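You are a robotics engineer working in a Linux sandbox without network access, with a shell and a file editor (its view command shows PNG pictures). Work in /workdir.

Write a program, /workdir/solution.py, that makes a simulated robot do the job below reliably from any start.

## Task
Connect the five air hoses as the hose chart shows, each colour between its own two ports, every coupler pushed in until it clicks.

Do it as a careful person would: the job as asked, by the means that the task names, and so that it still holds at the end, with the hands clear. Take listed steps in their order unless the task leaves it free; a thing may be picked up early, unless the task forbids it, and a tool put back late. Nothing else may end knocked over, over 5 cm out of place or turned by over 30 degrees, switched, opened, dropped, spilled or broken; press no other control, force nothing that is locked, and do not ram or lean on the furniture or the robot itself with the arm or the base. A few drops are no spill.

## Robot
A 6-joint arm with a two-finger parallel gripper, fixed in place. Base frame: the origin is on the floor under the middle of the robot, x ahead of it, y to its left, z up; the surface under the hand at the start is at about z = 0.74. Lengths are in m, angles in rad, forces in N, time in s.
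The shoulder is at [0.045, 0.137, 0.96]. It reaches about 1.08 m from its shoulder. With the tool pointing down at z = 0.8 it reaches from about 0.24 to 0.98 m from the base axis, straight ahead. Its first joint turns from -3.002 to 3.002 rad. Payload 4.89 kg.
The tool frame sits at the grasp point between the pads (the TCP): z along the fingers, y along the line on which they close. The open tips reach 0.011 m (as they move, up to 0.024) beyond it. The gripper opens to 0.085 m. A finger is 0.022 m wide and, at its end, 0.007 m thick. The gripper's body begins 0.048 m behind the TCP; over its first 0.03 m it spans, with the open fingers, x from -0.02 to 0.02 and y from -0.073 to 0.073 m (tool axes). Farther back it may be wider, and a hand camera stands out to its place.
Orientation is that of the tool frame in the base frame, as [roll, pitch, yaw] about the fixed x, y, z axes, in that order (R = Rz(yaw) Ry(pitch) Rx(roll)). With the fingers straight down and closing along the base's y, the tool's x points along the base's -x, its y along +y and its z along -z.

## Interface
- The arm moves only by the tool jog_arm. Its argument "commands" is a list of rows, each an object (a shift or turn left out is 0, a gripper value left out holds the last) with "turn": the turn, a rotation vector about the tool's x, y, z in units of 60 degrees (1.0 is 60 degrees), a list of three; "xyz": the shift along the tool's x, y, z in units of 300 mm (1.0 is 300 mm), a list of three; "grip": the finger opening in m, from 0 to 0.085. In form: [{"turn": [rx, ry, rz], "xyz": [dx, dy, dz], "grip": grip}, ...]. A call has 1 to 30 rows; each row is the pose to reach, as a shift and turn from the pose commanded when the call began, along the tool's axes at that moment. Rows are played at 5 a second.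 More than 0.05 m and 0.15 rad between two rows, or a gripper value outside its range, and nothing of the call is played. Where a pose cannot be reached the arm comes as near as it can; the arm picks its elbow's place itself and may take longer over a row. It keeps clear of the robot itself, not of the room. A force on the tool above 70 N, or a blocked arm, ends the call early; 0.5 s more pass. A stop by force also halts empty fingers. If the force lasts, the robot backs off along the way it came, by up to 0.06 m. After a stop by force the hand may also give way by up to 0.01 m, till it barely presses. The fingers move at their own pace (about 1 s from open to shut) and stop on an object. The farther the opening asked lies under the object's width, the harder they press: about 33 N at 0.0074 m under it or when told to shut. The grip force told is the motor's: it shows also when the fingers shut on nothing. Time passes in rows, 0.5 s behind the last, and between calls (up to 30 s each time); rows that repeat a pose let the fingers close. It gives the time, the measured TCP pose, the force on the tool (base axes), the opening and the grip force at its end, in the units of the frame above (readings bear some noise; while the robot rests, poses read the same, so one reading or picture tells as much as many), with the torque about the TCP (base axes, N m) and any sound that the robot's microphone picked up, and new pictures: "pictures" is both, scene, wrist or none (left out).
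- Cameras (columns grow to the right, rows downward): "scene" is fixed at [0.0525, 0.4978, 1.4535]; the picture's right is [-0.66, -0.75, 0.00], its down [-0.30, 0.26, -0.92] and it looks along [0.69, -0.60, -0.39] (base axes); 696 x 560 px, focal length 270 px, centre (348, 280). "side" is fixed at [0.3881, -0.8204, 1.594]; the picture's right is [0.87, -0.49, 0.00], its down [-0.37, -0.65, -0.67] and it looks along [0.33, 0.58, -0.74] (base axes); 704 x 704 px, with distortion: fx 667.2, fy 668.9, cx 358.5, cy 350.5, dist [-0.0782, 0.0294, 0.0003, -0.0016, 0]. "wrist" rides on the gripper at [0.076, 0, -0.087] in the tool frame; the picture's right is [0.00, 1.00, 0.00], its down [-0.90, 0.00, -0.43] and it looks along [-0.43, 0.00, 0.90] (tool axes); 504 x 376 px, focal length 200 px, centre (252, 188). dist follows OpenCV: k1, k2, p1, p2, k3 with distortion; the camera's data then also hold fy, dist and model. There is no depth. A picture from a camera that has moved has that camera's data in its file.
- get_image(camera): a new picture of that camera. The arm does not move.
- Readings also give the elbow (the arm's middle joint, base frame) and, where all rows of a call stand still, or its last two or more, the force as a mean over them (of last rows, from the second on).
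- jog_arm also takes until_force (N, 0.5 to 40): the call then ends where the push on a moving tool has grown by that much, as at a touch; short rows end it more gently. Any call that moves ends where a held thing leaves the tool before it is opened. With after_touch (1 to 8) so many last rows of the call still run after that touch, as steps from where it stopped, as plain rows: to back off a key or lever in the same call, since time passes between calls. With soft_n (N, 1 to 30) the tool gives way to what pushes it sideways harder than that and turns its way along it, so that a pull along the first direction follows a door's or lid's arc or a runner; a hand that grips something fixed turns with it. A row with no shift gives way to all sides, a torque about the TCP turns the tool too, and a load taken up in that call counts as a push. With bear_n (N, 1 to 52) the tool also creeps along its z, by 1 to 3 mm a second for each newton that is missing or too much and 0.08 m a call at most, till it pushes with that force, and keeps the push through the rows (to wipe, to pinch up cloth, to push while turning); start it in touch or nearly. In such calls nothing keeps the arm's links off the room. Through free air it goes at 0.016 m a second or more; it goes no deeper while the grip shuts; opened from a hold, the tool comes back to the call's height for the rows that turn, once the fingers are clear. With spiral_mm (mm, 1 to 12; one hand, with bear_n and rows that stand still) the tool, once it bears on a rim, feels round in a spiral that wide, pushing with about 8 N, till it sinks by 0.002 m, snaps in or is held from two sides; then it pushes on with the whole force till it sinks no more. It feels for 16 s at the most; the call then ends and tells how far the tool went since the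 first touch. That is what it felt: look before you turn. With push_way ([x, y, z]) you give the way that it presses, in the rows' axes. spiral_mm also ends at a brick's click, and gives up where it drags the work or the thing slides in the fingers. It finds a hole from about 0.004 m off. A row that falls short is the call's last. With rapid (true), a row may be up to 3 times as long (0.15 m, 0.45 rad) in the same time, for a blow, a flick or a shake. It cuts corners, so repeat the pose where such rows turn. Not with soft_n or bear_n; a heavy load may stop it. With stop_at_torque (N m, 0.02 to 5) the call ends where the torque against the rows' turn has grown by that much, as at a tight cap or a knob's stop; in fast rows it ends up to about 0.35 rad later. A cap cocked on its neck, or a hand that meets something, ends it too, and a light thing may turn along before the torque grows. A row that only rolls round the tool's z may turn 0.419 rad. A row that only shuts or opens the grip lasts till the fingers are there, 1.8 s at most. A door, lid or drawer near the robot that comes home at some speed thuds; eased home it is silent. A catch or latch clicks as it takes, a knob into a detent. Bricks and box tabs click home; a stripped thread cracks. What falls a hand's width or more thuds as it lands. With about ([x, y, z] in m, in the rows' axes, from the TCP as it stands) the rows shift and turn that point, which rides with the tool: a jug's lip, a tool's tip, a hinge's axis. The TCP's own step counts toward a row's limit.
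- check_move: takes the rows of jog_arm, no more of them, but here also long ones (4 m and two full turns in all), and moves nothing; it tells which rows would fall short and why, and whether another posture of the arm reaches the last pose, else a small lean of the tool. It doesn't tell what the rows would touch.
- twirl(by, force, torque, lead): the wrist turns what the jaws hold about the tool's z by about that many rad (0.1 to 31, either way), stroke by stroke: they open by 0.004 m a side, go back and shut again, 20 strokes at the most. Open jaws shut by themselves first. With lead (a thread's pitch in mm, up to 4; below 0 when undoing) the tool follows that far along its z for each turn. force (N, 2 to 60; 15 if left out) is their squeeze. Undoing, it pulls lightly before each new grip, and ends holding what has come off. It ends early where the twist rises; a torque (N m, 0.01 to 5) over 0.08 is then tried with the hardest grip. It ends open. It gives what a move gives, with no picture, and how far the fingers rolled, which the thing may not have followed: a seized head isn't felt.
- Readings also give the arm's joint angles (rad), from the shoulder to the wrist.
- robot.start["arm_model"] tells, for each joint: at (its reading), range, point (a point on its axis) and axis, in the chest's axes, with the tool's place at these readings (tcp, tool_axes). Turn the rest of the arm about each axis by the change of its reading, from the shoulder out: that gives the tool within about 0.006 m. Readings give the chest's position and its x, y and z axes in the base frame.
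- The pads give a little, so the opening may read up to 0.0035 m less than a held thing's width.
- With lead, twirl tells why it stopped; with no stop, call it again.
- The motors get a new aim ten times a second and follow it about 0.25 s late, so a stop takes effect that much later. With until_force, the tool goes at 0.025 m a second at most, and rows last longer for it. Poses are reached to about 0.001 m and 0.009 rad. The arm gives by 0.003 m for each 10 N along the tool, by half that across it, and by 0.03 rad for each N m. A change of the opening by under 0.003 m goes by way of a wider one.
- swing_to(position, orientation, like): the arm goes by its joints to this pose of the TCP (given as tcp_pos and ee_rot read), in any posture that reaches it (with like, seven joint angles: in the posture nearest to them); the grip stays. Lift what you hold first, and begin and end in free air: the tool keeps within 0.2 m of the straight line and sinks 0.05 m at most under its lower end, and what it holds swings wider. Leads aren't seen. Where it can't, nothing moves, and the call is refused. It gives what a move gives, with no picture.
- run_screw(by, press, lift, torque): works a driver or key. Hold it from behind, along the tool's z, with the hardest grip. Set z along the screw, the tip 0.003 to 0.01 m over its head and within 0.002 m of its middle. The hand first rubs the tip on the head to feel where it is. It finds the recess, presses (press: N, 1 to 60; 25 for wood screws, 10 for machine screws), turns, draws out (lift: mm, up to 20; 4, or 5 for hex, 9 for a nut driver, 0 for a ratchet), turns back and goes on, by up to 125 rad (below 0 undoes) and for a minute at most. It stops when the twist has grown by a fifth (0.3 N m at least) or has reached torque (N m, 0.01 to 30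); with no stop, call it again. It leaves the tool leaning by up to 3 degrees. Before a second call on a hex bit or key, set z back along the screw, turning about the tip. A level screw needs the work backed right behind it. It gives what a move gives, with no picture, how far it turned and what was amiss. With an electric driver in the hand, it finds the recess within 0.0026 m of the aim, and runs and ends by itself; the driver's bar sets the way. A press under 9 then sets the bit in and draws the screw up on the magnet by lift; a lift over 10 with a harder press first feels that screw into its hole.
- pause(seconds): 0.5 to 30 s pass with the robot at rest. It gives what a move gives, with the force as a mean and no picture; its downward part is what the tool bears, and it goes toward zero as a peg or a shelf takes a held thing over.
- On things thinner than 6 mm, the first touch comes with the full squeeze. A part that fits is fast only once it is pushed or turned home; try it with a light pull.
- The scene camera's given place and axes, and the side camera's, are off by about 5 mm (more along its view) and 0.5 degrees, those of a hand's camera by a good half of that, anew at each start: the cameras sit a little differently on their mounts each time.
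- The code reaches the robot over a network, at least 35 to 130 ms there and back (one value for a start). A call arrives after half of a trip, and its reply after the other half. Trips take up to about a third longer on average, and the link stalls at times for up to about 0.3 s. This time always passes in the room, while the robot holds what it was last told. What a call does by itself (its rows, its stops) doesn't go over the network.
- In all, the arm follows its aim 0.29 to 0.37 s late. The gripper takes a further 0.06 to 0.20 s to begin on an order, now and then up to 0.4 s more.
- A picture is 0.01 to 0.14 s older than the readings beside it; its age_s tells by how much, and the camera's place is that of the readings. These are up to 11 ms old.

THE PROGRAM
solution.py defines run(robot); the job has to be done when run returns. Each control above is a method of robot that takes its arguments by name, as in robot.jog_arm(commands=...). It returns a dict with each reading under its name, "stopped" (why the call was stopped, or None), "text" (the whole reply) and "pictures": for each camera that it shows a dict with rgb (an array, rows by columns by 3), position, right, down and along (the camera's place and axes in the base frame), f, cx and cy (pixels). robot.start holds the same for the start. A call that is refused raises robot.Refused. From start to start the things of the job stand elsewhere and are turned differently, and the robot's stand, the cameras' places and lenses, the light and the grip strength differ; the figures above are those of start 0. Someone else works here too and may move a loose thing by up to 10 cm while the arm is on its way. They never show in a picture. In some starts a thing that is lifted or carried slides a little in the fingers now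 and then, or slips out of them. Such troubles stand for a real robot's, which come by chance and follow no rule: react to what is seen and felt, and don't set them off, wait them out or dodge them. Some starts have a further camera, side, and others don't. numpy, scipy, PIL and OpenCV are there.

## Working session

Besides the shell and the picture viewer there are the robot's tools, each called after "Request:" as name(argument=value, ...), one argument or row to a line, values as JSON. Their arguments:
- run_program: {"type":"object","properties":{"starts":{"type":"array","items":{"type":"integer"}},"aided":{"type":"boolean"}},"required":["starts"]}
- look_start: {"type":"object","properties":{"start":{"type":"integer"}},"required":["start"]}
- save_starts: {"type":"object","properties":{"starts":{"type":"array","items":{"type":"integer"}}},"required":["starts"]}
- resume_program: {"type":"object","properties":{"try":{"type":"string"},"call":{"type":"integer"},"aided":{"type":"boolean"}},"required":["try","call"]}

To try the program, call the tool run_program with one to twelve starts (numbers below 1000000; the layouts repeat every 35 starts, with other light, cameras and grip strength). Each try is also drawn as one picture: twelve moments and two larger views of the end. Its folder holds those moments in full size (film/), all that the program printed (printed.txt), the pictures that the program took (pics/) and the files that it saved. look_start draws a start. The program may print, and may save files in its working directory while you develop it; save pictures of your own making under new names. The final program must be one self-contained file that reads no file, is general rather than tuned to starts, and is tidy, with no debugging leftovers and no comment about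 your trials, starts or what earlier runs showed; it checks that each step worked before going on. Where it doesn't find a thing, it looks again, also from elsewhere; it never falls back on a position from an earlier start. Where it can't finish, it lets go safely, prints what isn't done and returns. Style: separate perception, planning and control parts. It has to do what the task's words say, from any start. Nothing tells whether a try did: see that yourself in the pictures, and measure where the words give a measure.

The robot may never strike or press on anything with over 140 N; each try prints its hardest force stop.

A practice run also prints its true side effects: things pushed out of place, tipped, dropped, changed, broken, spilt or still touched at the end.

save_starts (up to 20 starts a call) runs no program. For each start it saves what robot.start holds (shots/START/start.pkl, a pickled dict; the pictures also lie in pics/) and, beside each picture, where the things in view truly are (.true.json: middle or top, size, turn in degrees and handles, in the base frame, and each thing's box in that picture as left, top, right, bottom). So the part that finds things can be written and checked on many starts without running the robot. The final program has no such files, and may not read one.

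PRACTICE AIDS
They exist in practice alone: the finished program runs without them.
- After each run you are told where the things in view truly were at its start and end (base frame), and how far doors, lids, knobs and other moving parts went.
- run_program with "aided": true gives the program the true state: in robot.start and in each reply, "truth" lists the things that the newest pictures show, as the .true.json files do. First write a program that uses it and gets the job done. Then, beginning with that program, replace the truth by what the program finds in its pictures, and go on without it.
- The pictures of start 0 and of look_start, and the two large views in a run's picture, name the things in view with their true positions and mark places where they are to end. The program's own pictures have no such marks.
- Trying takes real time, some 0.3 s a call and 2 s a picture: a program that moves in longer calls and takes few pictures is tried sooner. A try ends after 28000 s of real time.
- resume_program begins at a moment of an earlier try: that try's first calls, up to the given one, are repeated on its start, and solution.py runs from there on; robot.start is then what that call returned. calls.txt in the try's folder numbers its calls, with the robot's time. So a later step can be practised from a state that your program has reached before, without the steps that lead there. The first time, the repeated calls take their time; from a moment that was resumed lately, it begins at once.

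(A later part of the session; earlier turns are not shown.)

```bash
cd /workdir; cat src/30_hose.py src/50_kin.py src/53_scene.py
```

```text
VOXEL = 0.0025


def hose_cloud(views, colour, rig, chart, middle, reach):
    """The points within reach of the middle that show the colour from nearly every side."""
    if len(views) < 3:
        return np.zeros((0, 3))
    heights = rig.table + VOXEL * np.arange(1, min(100, reach / VOXEL + 20))
    cells = []
    for view in views:
        lit = (view.maps[colour] * (view.plain if colour == "black" else view.known) > 0.6).astype(np.uint8)
        lit -= cv2.morphologyEx(lit, cv2.MORPH_OPEN, np.ones((31, 31), np.uint8))
        pixels = np.argwhere(lit)[:, ::-1]
        pixels = pixels[np.linalg.norm(np.cross(unit(view.rays(pixels)), middle - view.camera.p), axis=1) < reach]
        pixels = pixels[::1 + len(pixels) // 1500]
        points = view.on_level(pixels[:, None], heights[heights < view.camera.p[2] - 0.06, None])
        points = rig.to_rig(points[np.linalg.norm(points - middle, axis=-1) < reach])
        cells.append((np.round(points / VOXEL).astype(np.int64) + 512) @ [1 << 20, 1 << 10, 1])
    cells = np.unique(np.concatenate(cells))
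    points = rig.to_base(VOXEL * ((cells[:, None] >> [20, 10, 0] & 1023) - 512))
    tally = np.zeros((len(points), 3), np.float32)
    for view in views:
        pixels = view.project(points)
        shown = view.shows(points, pixels) * sample(view.known, pixels)
        hit = shown * ramp(sample(view.maps[colour], pixels), 0.1, 0.7)
        tally += np.stack([hit, shown - hit, hit * sample(view.plain, pixels)], axis=1)
        hopeful = tally[:, 1] < 0.25 * len(views)
        points, tally = points[hopeful], tally[hopeful]
    hits, misses, plain_hits = tally.T
    points = points[(hits > 2.4) & (misses < 0.25 * hits) & ((plain_hits > 1.5) | (colour != "black"))]
    points = points[(rig.distance(points) > 0.002) & ((chart.distance(points) > 0.015) | (points[:, 2] < rig.table + 0.016))]
    return points[cKDTree(points).query_ball_point(points, 0.006, return_length=True) > 3]


# The stretches of a coupler and its hose: from, to, radius, whether of brass.
COUPLER_PARTS = ((0.0, 0.0015, 0.0022, True), (0.0015, NIPPLE_END, NIPPLE_RADIUS, True),
                 (NIPPLE_END, BODY_FLAT_END, 0.0078, False), (BODY_FLAT_END, BODY_END, 0.0064, False),
                 (BODY_END, NUT_END, NUT_RADIUS, True), (NUT_END, 0.06, HOSE_RADIUS, False))


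class Patch:
    """The pixels of a view round a place, to compare with a drawn coupler."""

    def __init__(self, view, colour, middle, reach, count):
        self.eye, self.colour = view.camera.p, colour
        self.pixel_size = max(view.depth(middle), 0.03) / view.f
        radius = reach / self.pixel_size
        step = max(1.0, radius * np.sqrt(np.pi / count))
        offsets = np.stack(np.meshgrid(*[np.arange(-radius, radius, step)] * 2), axis=-1)
        pixels = np.round(view.project(middle) + offsets[np.linalg.norm(offsets, axis=-1) < radius])
        shown = view.shows(middle, pixels) > 0.9
        pixels, self.share = pixels[shown], shown.mean()
        self.blur = 0.8 * step * self.pixel_size + 0.0002
        self.rays = unit(view.rays(pixels))
        self.body, self.brass = sample(view.maps[colour], pixels), sample(view.maps["yellow"], pixels)
        others = [sample(view.maps[other], pixels) for other in COLOURS if other not in (colour, "yellow", "black")]
        self.weight = 1 - 0.8 * np.max(others, axis=0)
        self.doubt = (1 - sample(view.plain, pixels)) * (colour == "black")

    def draw(self, tips, axes):
        """For each coupler: how far each pixel shows its colour, shows brass, and lies near it."""
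        offset = self.eye - tips
        cos = axes @ self.rays.T
        sin = np.sqrt(np.maximum(1 - cos ** 2, 0.01))
        aside = np.abs(np.cross(offset, axes) @ self.rays.T) / sin
        back = (cos * (offset @ self.rays.T) - np.sum(offset * axes, axis=1, keepdims=True)) / sin ** 2
        body, brass, nearest = 0.0, 0.0, np.inf
        for start, end, radius, is_brass in COUPLER_PARTS:
            bulge = np.sqrt(np.maximum(radius ** 2 - aside ** 2, 0)) * np.abs(cos)
            gap = np.maximum(aside - radius, np.maximum(start - back, back - end) * sin - bulge)
            cover = np.clip(0.5 - gap / (2 * self.blur), 0, 1)
            room = 1 - body - brass
            cover = np.where(cos < 0, np.minimum(cover, room), cover)
            kept = 1 - np.maximum(cover - room, 0) / (body + brass + 1e-9)
            body, brass = body * kept + cover * (not is_brass), brass * kept + cover * is_brass
            nearest = np.minimum(nearest, gap) if end <= NUT_END else nearest
        return body, brass, ramp(nearest, 0.0045 + self.blur, 0.002 + self.blur)

    def compare(self, tips, axes):
        """By coupler, channel and pixel: the errors, and what they would be on a bare table."""
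        body, brass, near = self.draw(tips, axes)
        if self.colour == "yellow":
            drawn, errors = [body + brass], [body + brass - self.body]
        else:
            drawn = [body, 1.5 * brass]
            errors = [(body - self.body) * np.where(body < self.body, 1 - self.doubt, 1), 1.5 * (brass - self.brass)]
        return np.stack(errors, axis=1) * (near * self.weight)[:, None], np.stack(drawn, axis=1) * self.weight


def patches_at(views, colour, middle, reach, count, most=5):
    patches = [Patch(view, colour, middle, reach, count) for view in views if view.depth(middle) > 0.04]
    return sorted((patch for patch in patches if patch.share > 0.35), key=lambda patch: patch.pixel_size)[:most]


def likeness(patches, tips, axes):
    """For each coupler: 1 for a perfect match, 0 for no better than a bare table."""
    error, bare = sum(np.sum(np.square(patch.compare(tips, axes)), axis=-1) for patch in patches)
    return np.mean(1 - (error + 2) / (bare + 2), axis=1)


def is_sure(coupler):
    """Yellow is judged without the contrast of its brass ends, so it has to match better."""
    return coupler.score > (0.87 if coupler.colour == "yellow" else 0.6)


def fit_coupler(views, coupler):
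    """The coupler's pose that best explains the nearest views."""
    middle = behind_tip(coupler, GRIP_AT)
    patches = patches_at(views, coupler.colour, middle, 0.032, 3000)
    if len(patches) < 2:
        return coupler._replace(score=0.0)
    sides = np.array([across(coupler.axis), np.cross(coupler.axis, across(coupler.axis))])

    def pose(x):
        axis = unit(coupler.axis + x[:, 3:] @ sides / 0.02)
        return middle + x[:, :3] + GRIP_AT * axis, axis

    def errors(x):
        return np.concatenate([patch.compare(*pose(x))[0].reshape(len(x), -1) for patch in patches], axis=1)

    tips, axes = pose(descend(errors, np.zeros(5))[None])
    return Coupler(coupler.colour, tips[0], axes[0], likeness(patches, tips, axes)[0])


def match(view, coupler):
    """How well one view shows the coupler where it is said to be; 0 if it is hidden."""
    patches = patches_at([view], coupler.colour, behind_tip(coupler, GRIP_AT), 0.032, 3000)
    return likeness(patches, coupler.tip[None], coupler.axis[None])[0] if patches else 0.0


def flipped(coupler):
    return coupler._replace(tip=behind_tip(coupler, 2 * GRIP_AT), axis=-coupler.axis)


def hose_offset(view, colour, point, way):
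    """The step across its way from the point to the middle of a lying hose; None if it is not there."""
    offsets = np.arange(-0.015, 0.0151, 0.0005)[:, None] * np.cross(UP, way)
    strip = point + offsets[:, None] + np.linspace(-0.006, 0.006, 7)[:, None] * way
    profile = sample(view.maps[colour], view.project(strip)).mean(axis=1)
    ridge = np.convolve(profile, np.r_[[-0.1] * 5, 0, 0, [1 / 7] * 7, 0, 0, [-0.1] * 5], "valid")
    return offsets[10 + ridge.argmax()] if ridge.max() > 0.25 else None


def seat_match(views, coupler):
    """For a coupler that should be seated: by how much it stands too high, and how well that is seen."""
    lifts = np.arange(-0.003, 0.0121, 0.0005)
    patches = patches_at(views, coupler.colour, behind_tip(coupler, GRIP_AT), 0.032, 3000, 2)
    if not patches:
        return 0.0, 0.0
    scores = likeness(patches, coupler.tip + lifts[:, None] * UP, np.tile(coupler.axis, (len(lifts), 1)))
    return lifts[scores.argmax()], scores.max()


def settle(coupler, table):
    """The coupler laid exactly flat, if it seems to lie on the bare table."""
    middle = behind_tip(coupler, GRIP_AT)
    if middle[2] > table + BODY_RADIUS + 0.0013 or abs(coupler.axis[2]) > 0.14:
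        return coupler
    axis = unit(coupler.axis * [1, 1, 0])
    return coupler._replace(tip=np.r_[middle[:2], table + BODY_RADIUS] + GRIP_AT * axis, axis=axis)


def descend(errors, x, rounds=12, probe=0.0003):
    """Gauss-Newton steps for a function that takes many parameter rows (in m) at once."""
    for _ in range(rounds):
        values = errors(x + np.r_[np.eye(len(x)), -np.eye(len(x)), np.zeros((1, len(x)))] * probe)
        slopes = (values[:len(x)] - values[len(x):-1]) / (2 * probe)
        step = -np.linalg.solve(slopes @ slopes.T + 1e4 * np.eye(len(x)), slopes @ values[-1])
        tries = x + np.array([0, 0.5, 1, 2, 4])[:, None] * step
        best = np.sum(errors(tries) ** 2, axis=1).argmin()
        x = tries[best]
        if best == 0 or np.abs(step).max() < 2e-5:
            break
    return x


def find_couplers(views, colour, cloud, most=9):
    """The couplers at the thick places of a hose's cloud, the surest first."""
    index = np.arange(160) + 0.5
    rise, around = 1 - index / 80, index * 2.399963
    ways = np.c_[np.sqrt(1 - rise ** 2) * np.cos(around), np.sqrt(1 - rise ** 2) * np.sin(around), rise]
    axes = np.tile(ways, (3, 1))
    lengths = np.repeat(GRIP_AT + np.array([-0.005, 0, 0.005]), len(ways))[:, None]
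    crowd = cKDTree(cloud).query_ball_point(cloud, 0.009, return_length=True)
    found = []
    while len(cloud) and crowd.max() > 45 and most:
        distance = np.linalg.norm(cloud - cloud[crowd.argmax()], axis=1)
        middle = cloud[distance < 0.016].mean(axis=0)
        crowd[distance < 0.024], most = 0, most - 1
        patches = patches_at(views, colour, middle, 0.034, 500)
        if len(patches) >= 2:
            scores = likeness(patches, middle + lengths * axes, axes)
            reverse = np.where(axes @ axes[scores.argmax()] < -0.5, scores, -np.inf)
            fits = [fit_coupler(views, Coupler(colour, middle + lengths[i] * axes[i], axes[i], 0.0))
                    for i in (scores.argmax(), reverse.argmax())]
            best = max(fits, key=lambda fit: fit.score)
            if is_sure(best):
                found.append(best)
                crowd[np.linalg.norm(cloud - behind_tip(best, GRIP_AT), axis=1) < 0.03] = 0
    found.sort(key=lambda coupler: -coupler.score)
    return [coupler for i, coupler in enumerate(found) if all(apart(coupler, other) > 0.014 for other in found[:i])]


def fit_held(view, held):
    """Where the coupler sits between the pads (tool frame), starting from where it should."""
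    R, middle = view.tool.R, behind_tip(held, GRIP_AT)
    patch = Patch(view, held.colour, view.tool.p + R @ middle, 0.04, 20000)
    sight = unit(middle - R.T @ (view.camera.p - view.tool.p))
    ways = np.array([np.cross(sight, [0, 1, 0]), [0, 1, 0], sight])
    sides = np.array([np.cross(held.axis, [0, 1, 0]), [0, 1, 0]])
    stiffness = np.array([100, 1000, 1000, 300, 1000])

    def pose(x):
        axis = unit(held.axis + x[:, 3:] @ sides / 0.02)
        return view.tool.p + (middle + x[:, :3] @ ways + GRIP_AT * axis) @ R.T, axis @ R.T

    def errors(x):
        return np.c_[patch.compare(*pose(x))[0].reshape(len(x), -1), x * stiffness]

    starts = np.outer(np.arange(-0.012, 0.0121, 0.002), np.eye(5)[0])
    tips, axes = pose(descend(errors, starts[np.sum(errors(starts) ** 2, axis=1).argmin()])[None])
    return in_tool(view.tool, Coupler(held.colour, tips[0], axes[0], likeness([patch], tips, axes)[0]))


# ======================================================================================
# Planning
# ======================================================================================

class Kinematics:
    """The arm's posture (elbow up, wrist outward) for a pose of the tool."""

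    def __init__(self, start):
        model = start["arm_model"]
        points, axes = np.array(model["point"]), np.array(model["axis"])

        def in_plane(v):
            return np.linalg.norm(v - axes[1] * (v @ axes[1]))

        self.shoulder = np.array(start["chest position"]) + points[0]
        self.upper_arm, self.forearm = in_plane(points[3] - points[1]), in_plane(points[4] - points[3])
        self.offset = (points[5] - points[0]) @ axes[1]
        self.wrist = abs((points[6] - points[5]) @ axes[5])
        self.hand = (np.array(model["tcp"]) - points[5]) @ axes[6]
        self.spin_limit = model["range"][6][1] - 0.08

    def angles(self, pose):
        """The arm's heading and the hand's pitch, side lean and spin."""
        x, y, _ = pose.p - self.hand * pose.R[:, 2] - self.shoulder
        heading = np.arctan2(y, x) - np.arcsin(min(1.0, self.offset / np.hypot(x, y)))
        m = turn(-UP * heading) @ pose.R @ FINGERS_DOWN
        return np.array([heading, np.arctan2(m[0, 2], m[2, 2]), -np.arcsin(np.clip(m[1, 2], -1, 1)),
                         np.arctan2(m[1, 0], m[1, 1])])

    def joints(self, pose):
        """The elbow, the forearm's end, the wrist's bend and its centre; None out of reach."""
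        heading, pitch, lean, spin = self.angles(pose)
        if abs(spin) > self.spin_limit or not -1.02 < lean < 1.1 or not -1.6 < pitch < 1.0:
            return None
        ahead, left, _ = turn(UP * heading).T
        centre = pose.p - self.hand * pose.R[:, 2]
        bend = centre + self.wrist * unit(np.cross(left, pose.R[:, 2]))
        end = bend - self.offset * left
        span = np.linalg.norm(end - self.shoulder)
        if not 0.165 < span < self.upper_arm + self.forearm - 0.012 or centre[0] < self.shoulder[0] + 0.19:
            return None
        way = (end - self.shoulder) / span
        along = (span ** 2 + self.upper_arm ** 2 - self.forearm ** 2) / (2 * span)
        elbow = self.shoulder + way * along + np.cross(way, left) * np.sqrt(self.upper_arm ** 2 - along ** 2)
        return elbow, end, bend, centre

    def reaches(self, pose):
        return self.joints(pose) is not None

    def along(self, waypoints, step=0.02):
        return [pose for first, last in zip(waypoints, waypoints[1:]) for pose in self.between(first, last, step)]

    def between(self, start, goal, step=0.04, turn_step=0.13):
        """Poses from start (left out) to goal that turn the wrist within its limits."""
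        first, last = self.angles(start), self.angles(goal)
        count = max(1, int(np.ceil(np.linalg.norm(goal.p - start.p) / step)))
        while True:
            shares = np.linspace(0, 1, count + 1)[:, None]
            angles = first + (last - first) * shares
            turns = Rotation.from_euler("Z", angles[:, :1]) * Rotation.from_euler("YXZ", angles[:, 1:])
            largest = (turns[:-1].inv() * turns[1:]).magnitude().max()
            if largest <= turn_step:
                break
            count = max(count + 1, int(count * largest / turn_step))
        places = start.p + (goal.p - start.p) * shares
        return [Pose(p, R @ FINGERS_DOWN) for p, R in zip(places[1:], turns.as_matrix()[1:])]


def aim_camera(camera_in_tool, eye, target, heading=0.0, lift=0.3):
    """The tool pose that puts the camera at eye, with the target above the fingers in the picture."""
    level = turn(UP * heading) @ FINGERS_DOWN @ camera_in_tool.R
    sight, wanted = level @ np.array([0, -np.sin(lift), np.cos(lift)]), unit(target - eye)
    swing = unit(np.cross(sight, wanted)) * np.arccos(np.clip(sight @ wanted, -1, 1))
    R = turn(swing) @ level @ camera_in_tool.R.T
    return Pose(eye - R @ camera_in_tool.p, R)


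class Scene:
    """What is known of the table: the solid things, the hoses and which ports are taken."""

    def __init__(self, rig, chart, wiring):
        self.rig, self.chart, self.wiring = rig, chart, wiring
        self.seated, self.clouds = set(), {colour: np.zeros((0, 3)) for colour in COLOURS}

    def ends_in(self, colour):
        return [port for port in self.wiring[colour] if port in self.seated]

    def ends_out(self, colour):
        return [port for port in self.wiring[colour] if port not in self.seated]

    def seated_coupler(self, colour, port, lift=0.0):
        return Coupler(colour, self.rig.ports[port] + (lift - SEATED_DEPTH) * UP, -UP, 1.0)

    def nut(self, port):
        return self.rig.ports[port] + (NUT_END - SEATED_DEPTH) * UP

    def is_behind_row(self, points):
        return np.median(self.rig.to_rig(points)[..., 1]) > -0.02

    def is_parked(self, points):
        return self.rig.to_rig(points)[..., 0].min() < -0.15

    def is_caught(self, line):
        """Whether a lying hose runs under a corner of the chart."""
        return self.chart.distance(line).min() < 0.012 and ((line - self.chart.foot) @ self.chart.back).max() > 0.012

    def distance(self, points):
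        """The distance to the nearest solid thing."""
        posts = [PORTS[port][:, None] + [[-0.008, 0.008], [-0.008, 0.008], [0, 0.033]] for port in self.seated]
        return np.min([self.rig.distance(points), self.chart.distance(points),
                       box_distance(self.rig.to_rig(points), posts)], axis=0)

    def wall_distance(self, points):
        """The distance to the room that hoses rising from their ports may take up."""
        walls = [PORTS[port][:, None] + [[-0.015, 0.015], [-0.015, 0.015], [0, 0.08]] for port in self.seated]
        for colour in COLOURS:
            if not self.ends_out(colour):
                (first, last), length = PORTS[list(self.wiring[colour]), 0], HOSE_LENGTH[colour]
                rise = np.sqrt(max(2 * (length / np.pi) ** 2 - (last - first) ** 2 / 4, 0))
                sway = 0.015 + 0.7 * max(length - 0.4, 0)
                walls.append(np.array([(first - 0.025, last + 0.025), (-sway, sway + 0.06), (0.06, 0.115 + rise)]))
        return np.minimum(box_distance(self.rig.to_rig(points), walls), 1.0)

    def half_arch(self, port, spot):
        """About where a hose runs from its seated end down to a spot on the table."""
        share = np.linspace(0, 1, 80)[:, None]
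        rise = 0.07 * np.sin(np.pi * share) * (1 - share / 2)
        return self.nut(port) + (spot - self.nut(port)) * share ** 1.5 + rise * UP

    def hoses(self, without=None):
        """A search tree of the points of all unfinished hoses but one."""
        parts = [self.clouds[colour] for colour in COLOURS if colour != without and self.ends_out(colour)]
        points = np.concatenate([np.full((1, 3), 9.0)] + parts)
        return cKDTree(points[self.rig.distance(points) > 0.008])
```

```bash
cd /workdir; cat src/55_plan.py src/70_arm.py
```

```text
Grasp = namedtuple("Grasp", "cost coupler pose opening way_in")
Lay = namedtuple("Lay", "cost port out spot")
Tow = namedtuple("Tow", "cost colour point pose path")
Gaps = namedtuple("Gaps", "solid wall hose")

TRAVEL_OPENING, HOLD_OPENING, RELEASE_OPENING, TOW_OPENING = 0.028, 0.015, 0.024, 0.018
SLANTS = np.radians([50, 60, 40, 32])

# In the rig's frame: the line in front of the row from which ports are approached, the lane behind
# the row, and for hoses fetched from there, where the leading end is put and which way it points.
FRONT, LANE, ROW_END = 0.105, 0.11, -0.2
LAY_LINES = (FRONT, 0.135, 0.165)
PARKING = (((-0.2, -0.09), (0, -1)), ((-0.24, 0.06), (-1, 0)), ((-0.23, 0.135), (-1, 0)))

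# Eye and target in the rig's frame, and the hand's heading.
CALIBRATION_VIEWS = (((0.11, -0.04, 0.22), (0.11, 0, 0.056), 0.0), ((0.25, 0, 0.22), (0.33, 0, 0.056), -1.5),
                     ((0.36, -0.13, 0.16), (0.36, 0, 0.056), 0.0), ((0.53, -0.03, 0.22), (0.53, 0, 0.056), 0.0),
                     ((0.44, 0, 0.22), (0.36, 0, 0.056), 1.3))
CHART_VIEWS = [((u, v, w), (0.125 + u / 2, 0.32, 0.13))
               for u, v, w in ((0.25, -0.1, 0.4), (0.1, -0.02, 0.36), (0.42, -0.02, 0.36), (0.25, 0.03, 0.33))]

by_cost = attrgetter("cost")


def grip_pose(coupler, side, slant, depth):
    """The tool pose that comes at the coupler from the side, at a slant, and leaves its nipple free.

    The pads' deepest corner passes the coupler's axis by depth.
    """
    axis = coupler.axis
    z, x = np.cos(slant) * axis - np.sin(slant) * side, np.sin(slant) * axis + np.cos(slant) * side
    corner = behind_tip(coupler, 0.0095 + 0.022 * np.sin(slant)) - depth * side
    return Pose(corner - finger_reach(HOLD_OPENING) * z + 0.011 * x, np.array([x, np.cross(z, x), z]).T)


def usual_hold(colour):
    """A coupler's pose in the tool frame under the best grip."""
    coupler = Coupler(colour, np.zeros(3), -UP, 1.0)
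    return in_tool(grip_pose(coupler, across(UP), SLANTS[0], 0.009), coupler)


def upright_pose(held, tip, side, tilt=np.zeros(3)):
    """The tool pose that stands the held coupler at tip, with the hand to that side."""
    hand_side = across(held.axis, np.array([0.0, 0.0, -1.0]))
    frame = np.array([held.axis, hand_side, np.cross(held.axis, hand_side)])
    R = turn(tilt) @ np.array([-UP, side, np.cross(-UP, side)]).T @ frame
    return Pose(tip - R @ held.tip, R)


def pinch_pose(point, way, pitch, roll):
    """The tool pose with the finger tips at the point's level, either side of a hose that runs that way."""
    R = np.array([way, np.cross(-UP, way), -UP]).T @ turn([0, pitch, 0]) @ turn([roll, 0, 0])
    corner = np.array([-0.011 * np.sign(pitch), 0, finger_reach(TOW_OPENING)])
    return Pose(point - R @ corner + abs(roll) * (TOW_OPENING / 2 + 0.0077) * UP, R)


def finger_tips(pose, opening):
    balls = hand_balls(opening)
    return pose.p + balls[balls[:, 3] == 0, :3] @ pose.R.T


class Planner:
    """Finds poses and ways for the hand that keep clear of the scene."""

    def __init__(self, kinematics, camera_in_tool, scene):
        self.kinematics, self.camera_in_tool, self.scene = kinematics, camera_in_tool, scene

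    # ---- Free ways -------------------------------------------------------------------

    def room(self, poses, opening, hoses, held=None):
        """For each pose, the gaps to anything solid (-1 out of reach), to standing and to lying hoses."""
        balls = hand_balls(opening)
        if held is not None:
            balls = np.r_[balls, np.c_[behind_tip(held, [0.003, 0.008, 0.018, 0.03]), [0.003, 0.003, 0.008, 0.008]]]
        joints = [self.kinematics.joints(pose) for pose in poses]
        gaps = np.full((3, len(poses)), -1.0)
        able = [i for i, found in enumerate(joints) if found is not None]
        if able:
            elbow, end, bend, centre = np.array([joints[i] for i in able]).transpose(1, 0, 2)
            links = np.stack([centre, bend, (bend + end) / 2, end, 0.75 * end + 0.25 * elbow], axis=1)
            points = np.concatenate([[poses[i].p + balls[:, :3] @ poses[i].R.T for i in able], links], axis=1)
            distances = np.array([np.minimum(self.scene.distance(points), points[..., 2] - self.scene.rig.table + 0.002),
                                  self.scene.wall_distance(points), hoses.query(points, distance_upper_bound=0.08)[0]])
            gaps[:, able] = (distances - np.r_[balls[:, 3], [0.055] * links.shape[1]]).min(axis=2)
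        return Gaps(*gaps)

    def route(self, start, goal, opening, held=None, allowed=None):
        """The waypoints of the best way from start to goal, or None."""
        (along, back, _), hoses = self.scene.rig.axes.T, self.scene.hoses(held and held.colour)
        end_gaps = np.clip(self.room([start, goal], opening, hoses, held)[:2], [[-0.003], [-0.2]], 0.02)

        def exits(pose):
            steps = [0.05 * UP, 0.12 * UP, 0.2 * UP, 0.3 * UP, -0.08 * pose.R[:, 2], -0.16 * pose.R[:, 2],
                     0.04 * UP - 0.06 * back, 0.12 * UP - 0.12 * back, 0.28 * UP - 0.12 * back,
                     0.06 * UP - 0.1 * along, 0.06 * UP + 0.1 * along, 0.25 * UP - 0.12 * along]
            return [pose] + [moved(pose, step) for step in steps]

        @lru_cache(None)
        def leg(i, j):
            if i == j:
                return 0.0
            poses = self.kinematics.between(stops[i], stops[j], 0.012)
            gaps = self.room(poses, opening, hoses, held)
            away = np.linalg.norm([pose.p for pose in poses] - np.array([start.p, goal.p])[:, None], axis=2)
            margins = np.minimum(0.02, (end_gaps[..., None] - 0.002 + [[[0.12]], [[0.3]]] * away).min(axis=1))
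            blocked = np.any(gaps[:2] < margins, axis=0) & ((away[0] > 0.05) | self.kinematics.reaches(start))
            if blocked.any() or (allowed and not all(map(allowed, poses))):
                return np.inf
            return length(i, j) + 3 * np.clip(0.015 - gaps.hose, 0, 0.04).sum()

        def length(i, j):
            return np.linalg.norm(stops[i].p - stops[j].p)

        stops = exits(start) + exits(goal)
        last = len(stops) // 2
        best_cost, best = np.inf, None
        for least, i, j in sorted((length(0, i) + length(i, j) + length(j, last), i, j)
                                  for i in range(last) for j in range(last, len(stops))):
            if least > best_cost - 0.02:
                break
            cost = leg(0, i) + leg(j, last)
            if cost + length(i, j) < best_cost and cost + leg(i, j) < best_cost:
                best_cost, best = cost + leg(i, j), [stops[k] for k in (i, j) if k not in (0, last)] + [goal]
        return best

    # ---- Places to look from ---------------------------------------------------------

    def first_clear(self, poses):
        gaps = np.min(self.room(poses, TRAVEL_OPENING, self.scene.hoses()), axis=0)
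        return next((pose for pose, gap in zip(poses, gaps) if gap > 0.02), None)

    def view_pose(self, eye, target):
        """A clear pose that looks at the target from eye, or from as near to it as it can; or None."""
        inward = unit((self.kinematics.shoulder - eye) * [1, 1, 0])
        return self.first_clear([aim_camera(self.camera_in_tool, eye + pull * inward, target)
                                 for pull in sorted(np.arange(-0.2, 0.4, 0.02), key=abs)])

    def survey_views(self, shift):
        """Poses high over the table that between them show all of it."""
        rig, columns = self.scene.rig, shift + np.array([-0.06, 0.28, 0.62])
        return [self.view_pose(rig.to_base((u, v, 0.43)), rig.to_base((u, aim, 0)))
                for v, aim, order in ((-0.2, -0.06, -1), (0.14, 0.04, 1)) for u in columns[::order]]

    def views_round(self, target, distance, count, twist):
        """Clear poses that see the target from well-spread sides."""
        ways = [UP] + [turn(UP * (around + twist)) @ [np.sin(lean), 0, np.cos(lean)]
                       for lean in (0.35, 0.62) for around in np.arange(12) * np.pi / 6]
        options = [(way, reach, heading) for way in ways for reach in (distance, distance + 0.08, distance + 0.16)
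                   if self.scene.rig.first_hit(target + reach * way, -way[None])[0] > reach - 0.012
                   for heading in (0.0, -1.2, 1.2)]
        poses = [aim_camera(self.camera_in_tool, target + reach * way, target, heading)
                 for way, reach, heading in options]
        gaps = np.min(self.room(poses, TRAVEL_OPENING, self.scene.hoses()), axis=0)
        options = [(way, 2.5 * reach + 0.1 * abs(heading), pose)
                   for (way, reach, heading), pose, gap in zip(options, poses, gaps) if gap > 0.02]
        chosen = []
        while options and len(chosen) < count:
            others = np.array([way for way, _, _ in chosen] or [UP])
            chosen.append(max(options, key=lambda e: np.linalg.norm(others - e[0], axis=1).min() - e[1]))
        chosen.sort(key=lambda e: np.arctan2(e[0][1], -e[0][0]))
        return [pose for _, _, pose in chosen]

    def port_views(self):
        """Low poses in front of the row that show the couplers in the ports from the side."""
        rig = self.scene.rig
        offsets = [turn(UP * around) @ [0, -np.cos(rise), np.sin(rise)] * reach for rise, reach, around
                   in product((0.35, 0.55, 0.75, 1.0), (0.22, 0.28, 0.35), (0, 0.45, -0.45, 0.8, -0.8))]
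        return [self.first_clear([aim_camera(self.camera_in_tool, rig.to_base(target + offset), rig.to_base(target))
                                  for offset in offsets])
                for target in np.array([(u, 0, 0.075) for u in (0.04, 0.22, 0.39, 0.57)])]

    # ---- Gripping a coupler ----------------------------------------------------------

    def grasps(self, coupler):
        """The ways to grip a coupler so that it can be plugged, the best first."""
        hoses, rated = self.scene.hoses(coupler.colour), []
        for grasp in sorted(self._grips_over_table(coupler), key=by_cost):
            if rated and grasp.cost > min(other.cost for other in rated) + 0.15:
                break
            way_in = [moved(grasp.pose, step * grasp.way_in) for step in (0, 0.006, 0.015, 0.028, 0.045)]
            gaps = self.room(way_in, grasp.opening, hoses)
            if gaps.solid.min() < 0.0015 or gaps.wall.min() < -0.008:
                continue
            shut, tips = self.room(way_in[:3], HOLD_OPENING, hoses), finger_tips(grasp.pose, grasp.opening)
            if shut.solid.min() > 0.001:
                pinch = min(hoses.query(tips)[0].min(), shut.hose[0] if shut.hose[0] > 0 else 1)
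                cost = (grasp.cost + 60 * max(0.008 - self.scene.distance(tips).min(), 0)
                        + 20 * max(0.01 - gaps.wall.min(), 0)
                        + 500 * max(0.004 - pinch, 0) + 4 * np.clip(0.008 - gaps.hose, 0, 0.04).sum())
                rated.append(grasp._replace(cost=cost))
        return sorted(rated, key=by_cost)

    def _grips_over_table(self, coupler):
        rolls = np.radians(np.r_[-180:-20:10, -20:20:4, 20:180:10])
        for roll, slant, opening in product(rolls, SLANTS, (TRAVEL_OPENING, 0.022)):
            side = turn(coupler.axis * roll) @ across(coupler.axis)
            pose, balls = grip_pose(coupler, side, slant, 0.0), hand_balls(opening)
            spare = (pose.p[2] + balls[:, :3] @ pose.R[2] - balls[:, 3]).min() - self.scene.rig.table - 0.0012
            depth = min(0.009, spare / max(side[2], 0.01))
            if depth >= 0.0035 and pose.R[2, 2] < -0.3:
                cost = (0.5 * abs(slant - SLANTS[0]) + 0.3 * abs(pose.R[2, 1]) + 40 * (TRAVEL_OPENING - opening)
                        + 200 * max(0.006 - depth, 0) + 20 * (0.009 - depth))
                for way_in in (across(pose.R[:, 1]), -pose.R[:, 2]):
                    yield Grasp(cost, coupler, moved(pose, -depth * side), opening, way_in)

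    # ---- Towing a lying hose ---------------------------------------------------------

    def tow(self, colour, line, costs, path_of):
        """The best pinch on the line whose path (by index and pose) is clear, or None."""
        hoses, options = self.scene.hoses(colour), []
        for index in np.flatnonzero(np.isfinite(costs[12:-12]))[::2] + 12:
            point, way = np.r_[line[index, :2], self.scene.rig.table], unit(line[index - 3] - line[index + 3])
            tips = finger_tips(pinch_pose(point, way, 0, 0), TOW_OPENING)
            cost = (costs[index] + 150 * max(0.009 - hoses.query(tips)[0].min(), 0)
                    + 50 * max(0.012 - self.scene.distance(tips).min(), 0))
            options += [(cost + 0.5 * abs(pitch) + 4 * abs(roll) + 0.02 * (sign < 0), index, point, sign * way, pitch, roll)
                        for sign, pitch, roll in product((1, -1), (0, 0.25, -0.25, 0.5, -0.5), (0, 0.08, -0.08))]
        for cost, index, point, way, pitch, roll in sorted(options, key=lambda option: option[0]):
            pose = pinch_pose(point, way, pitch, roll)
            if np.min(self.room([pose, moved(pose, 0.05 * UP)], TOW_OPENING, hoses)[:2]) > 0.0015:
                path = path_of(index, pose)
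                if np.min(self.room(self.kinematics.along([pose] + path), TOW_OPENING, hoses)[:2]) > 0.002:
                    return Tow(cost, colour, point, pose, path)
        return None

    def lead(self, colour, line, stops):
        """A tow that leads the end at which the line begins through stops: places and ways in the rig's frame."""
        rig, stubs = self.scene.rig, LINE_STEP * np.arange(len(line))

        def path_of(index, pose):
            lift, heading = (0.03 + 0.6 * stubs[index]) * UP, unit(line[0] - line[index])
            path = [moved(pose, lift)]
            for place, way in stops:
                way = rig.axes[:, :2] @ way
                swing = turn(UP * np.arctan2(np.cross(heading, way)[2], heading @ way))
                end = rig.to_base((*place, HOSE_RADIUS))
                path.append(Pose(end + swing @ (pose.p - line[0]) + lift, swing @ pose.R))
            return path + [moved(path[-1], 0.005 * UP - lift)]

        return self.tow(colour, line, np.where(stubs < 0.6 * stubs[-1], 5 * stubs, np.inf), path_of)

    def fetch(self, colour, line, parking):
        """A tow along the lane behind the row and out past its end."""
        line = min(line, line[::-1], key=lambda way: self.scene.rig.to_rig(way[0])[0])
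        u = self.scene.rig.to_rig(line[0])[0]
        lane = [((place, LANE), (-1, 0)) for place in (u - 0.06, ROW_END + 0.02) if ROW_END < place < u]
        return self.lead(colour, line, lane + [parking])

    def spread(self, colour, line):
        """A tow that brings one end to open table in front of the row."""
        rig, hoses, tows = self.scene.rig, self.scene.hoses(colour), []
        for way in (line, line[::-1]):
            u, sign = rig.to_rig(way[0])[0], np.sign((way[0] - way[-1]) @ rig.along)
            places = [(np.clip(u + sign * on, -0.25, 0.8), v) for on in (0.04, 0.1) for v in (-0.14, -0.1, -0.18)]
            place = max(places, key=lambda place: min(hoses.query(rig.to_base((*place, 0)))[0], 0.05))
            tows.append(self.lead(colour, way, [(place, (sign, 0))]))
        return min(filter(None, tows), key=by_cost, default=None)

    def free_from_chart(self, colour, line):
        """A low tow along the chart's foot to past its corner, and then away from it."""
        chart = self.scene.chart
        caught = line[chart.distance(line).argmin()]
        outward = chart.right * np.sign((caught - chart.foot) @ chart.right)

        def path_of(index, pose):
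            slide = outward * (chart.HALF_WIDTH + 0.04 - (line[index] - chart.foot) @ outward)
            steps = [0.003 * UP, -0.015 * chart.back, slide, -0.07 * self.scene.rig.back]
            return [moved(pose, way) for way in np.cumsum(steps, axis=0)]

        in_front = (chart.foot - line) @ chart.back > 0.018
        return self.tow(colour, line, np.where(in_front, 10 * np.linalg.norm(line - caught, axis=1), np.inf), path_of)

    # ---- Bringing a coupler to its port ----------------------------------------------

    def lay_at(self, colour, port, out):
        """The cost and place of laying a hose from a port along the front of the row, so far out."""
        rig, other = self.scene.rig, sum(self.scene.wiring[colour]) - port
        onward = rig.along * np.sign(other - port)
        spot = rig.to_base((PORTS[port, 0], -out, 0.003)) + 0.85 * HOSE_LENGTH[colour] * onward
        near = self.scene.hoses(colour).query([spot, spot - 0.025 * onward])[0].min()
        hemmed = self.scene.wall_distance(spot - 0.08 * onward + 0.15 * UP)
        under_arch = self.scene.wall_distance(self.scene.nut(other) + 0.1 * UP) < 0
        cost = 15 * max(0.035 - near, 0) + 3 * (out - FRONT) + 6 * max(0.12 - hemmed, 0) + 0.3 * under_arch
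        return Lay(cost, port, out, spot)

    def lay(self, coupler):
        """For a hose's first coupler: its port, chosen so that the hose trails toward the other."""
        first, last = self.scene.wiring[coupler.colour]
        heading = coupler.axis @ self.scene.rig.along
        ports = [port for port, sign in ((last, -1), (first, 1)) if sign * heading < 0.75]
        return min((self.lay_at(coupler.colour, port, out) for port in ports for out in LAY_LINES), key=by_cost)

    def above_port(self, held, port, height):
        """The pose with the held coupler upright so high over the port, the hand where it has most room."""
        rig, hoses = self.scene.rig, self.scene.hoses(held.colour)
        headings = np.radians([0, -10, 10, -20, 20])
        seats = [upright_pose(held, rig.ports[port] - SEATED_DEPTH * UP, turn(UP * heading) @ -rig.back)
                 for heading in headings]
        gaps = self.room(seats, RELEASE_OPENING, hoses).solid
        seat = seats[np.argmax(np.minimum(gaps, 0.003) - 0.004 * np.abs(headings))]
        return moved(seat, (SEATED_DEPTH + height) * UP)

    def from_best_side(self, held, port, path_of):
        """The path (by the side the hand is on) that leads on to the port with the least out of reach."""
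        scene, above, best = self.scene, self.above_port(held, port, 0.014), (np.inf, None)
        away = UP * np.sign(2 * port - sum(scene.wiring[held.colour]))
        for heading in (0, 0.3, 0.6, -0.3, 0.9, -0.6, 1.2, -0.9):
            path = path_of(turn(away * heading) @ -scene.rig.back)
            misses = sum(not self.kinematics.reaches(pose) for pose in path[:1] + self.kinematics.along(path + [above]))
            best = min(best, (misses, path), key=lambda option: option[0])
            if misses == 0:
                break
        return best[1]

    def before_port(self, held, port):
        """The pose from which the held coupler is brought in under the standing hoses."""
        tip = self.scene.rig.ports[port] + 0.025 * UP - FRONT * self.scene.rig.back
        return self.from_best_side(held, port, lambda side: [upright_pose(held, tip, side)])[0]

    def laying(self, held, lay, start):
        """Waypoints up from start till the hose hangs over its spot, and from there down to before the port."""
        rig, length = self.scene.rig, HOSE_LENGTH[held.colour]
        last = rig.ports[lay.port] + 0.025 * UP - lay.out * rig.back
        onward = rig.along * np.sign((lay.spot - last) @ rig.along)
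        first = lay.spot - 0.115 * onward + (length - 0.055) * UP
        u, v, _ = rig.to_rig(in_base(start, held).tip)
        places = [(u, v)]
        if self.scene.is_behind_row(start.p) or u < 0:
            places += [(min(u, ROW_END), v), (min(u, ROW_END), -lay.out)]
        tips = [rig.to_base((*place, length + 0.04)) for place in places] + [first + 0.09 * UP]
        tips += [last + (first - last) * [1 - np.sin(angle), 1 - np.sin(angle), np.cos(angle)]
                 for angle in np.linspace(0, np.pi / 2, 7)]
        leans = 0.7 * np.r_[np.ones(len(places) + 3), 0.9, 0.7, 0.4, 0.15, 0]
        path = self.from_best_side(held, lay.port, lambda side: [
            upright_pose(held, tip, side, lean * np.cross(UP, onward)) for tip, lean in zip(tips, leans)])
        return [list(filter(self.kinematics.reaches, part)) for part in (path[:-7], path[-7:])]

    def on_leash(self, held, start):
        """A test of poses: the held end stays near its hose's seated end, and in front of the row."""
        scene = self.scene
        anchor = scene.nut(scene.ends_in(held.colour)[0])

        def stretch(pose):
            return np.linalg.norm(behind_tip(in_base(pose, held), NUT_END) - anchor)

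        longest = max(0.88 * HOSE_LENGTH[held.colour], stretch(start) + 0.012)
        return lambda pose: stretch(pose) < longest and not scene.is_behind_row(in_base(pose, held).tip)


# ======================================================================================
# Control
# ======================================================================================

COMPLIANCE = 0.00042


class Arm:
    """Moves the tool along lists of poses and keeps the newest readings."""

    def __init__(self, robot):
        self.robot, self.kinematics, self.mount = robot, Kinematics(robot.start), Mount()
        self.clicks = 0
        self._note(robot.start)
        given = View(robot.start["pictures"]["wrist"], self.pose, self.opening, self.mount).given
        self.camera_in_tool = Pose(self.pose.R.T @ (given.p - self.pose.p), self.pose.R.T @ given.R)

    def _note(self, reply):
        self.pose = Pose(np.array(reply["tcp_pos"]), Rotation.from_euler("xyz", reply["ee_rot"]).as_matrix())
        self.opening = reply["opening"]
        self.force = np.array(reply.get("mean force", reply["wrist_force"]))
        self.stopped = reply["stopped"]
        self.clicks += any(word in str(reply.get("heard", "")) for word in ("snap", "click"))

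    def follow(self, poses, grip=None, **options):
        """Plays the poses; False if the arm was stopped on the way."""
        for first in range(0, len(poses), 30):
            p, R = self.pose
            rows = [{"xyz": (R.T @ (pose.p - p) / 0.3).tolist(),
                     "turn": (turn_vector(R.T @ pose.R) / (np.pi / 3)).tolist()}
                    for pose in poses[first:first + 30]]
            if grip is not None:
                rows = [dict(row, grip=float(grip)) for row in rows]
            self._note(self.robot.jog_arm(commands=rows, **options))
            if self.stopped:
                return False
        return True

    def move(self, *goals, step=0.04, grip=None, **options):
        poses = [self.pose]
        for goal in goals:
            poses += self.kinematics.between(poses[-1], goal, step)
        return self.follow(poses[1:], grip, **options)

    def shift(self, way, **options):
        return self.move(moved(self.pose, way), **options)

    def reach(self, goal):
        """Moves to a pose near by and corrects what is left."""
        for _ in range(3):
            self.move(goal, step=0.012)
            if np.linalg.norm(self.pose.p - goal.p) < 0.0004:
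                break

    def ease(self):
        """Gives way to the force on the tool until it hardly presses."""
        for _ in range(3):
            self.rest(0.5)
            if np.linalg.norm(self.force) < 2.0:
                break
            self.shift(self.force * COMPLIANCE)

    def feel_in(self):
        """Bears down and feels round for a hole, then pushes on."""
        self.follow([self.pose] * 3, bear_n=25, spiral_mm=5, push_way=(self.pose.R.T @ -UP).tolist())

    def is_held_down(self):
        """Whether a light pull meets resistance at once; afterwards it pushes home again."""
        self.ease()
        low = self.pose.p[2]
        for _ in range(4):
            self.shift(0.001 * UP)
            self.rest(0.5)
            if self.force[2] < -2.5:
                break
        holds = self.force[2] < -2.5 and self.pose.p[2] - low < 0.003
        self.shift(-0.008 * UP, step=0.002, until_force=10)
        self.ease()
        return holds

    def rest(self, seconds):
        self._note(self.robot.pause(seconds=seconds))

    def set_grip(self, width):
        self.follow([self.pose] * 4, width)

    def look(self):
        self.rest(0.5)
        picture = self.robot.get_image(camera="wrist")["pictures"]["wrist"]
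        return View(picture, self.pose, self.opening, self.mount)
```

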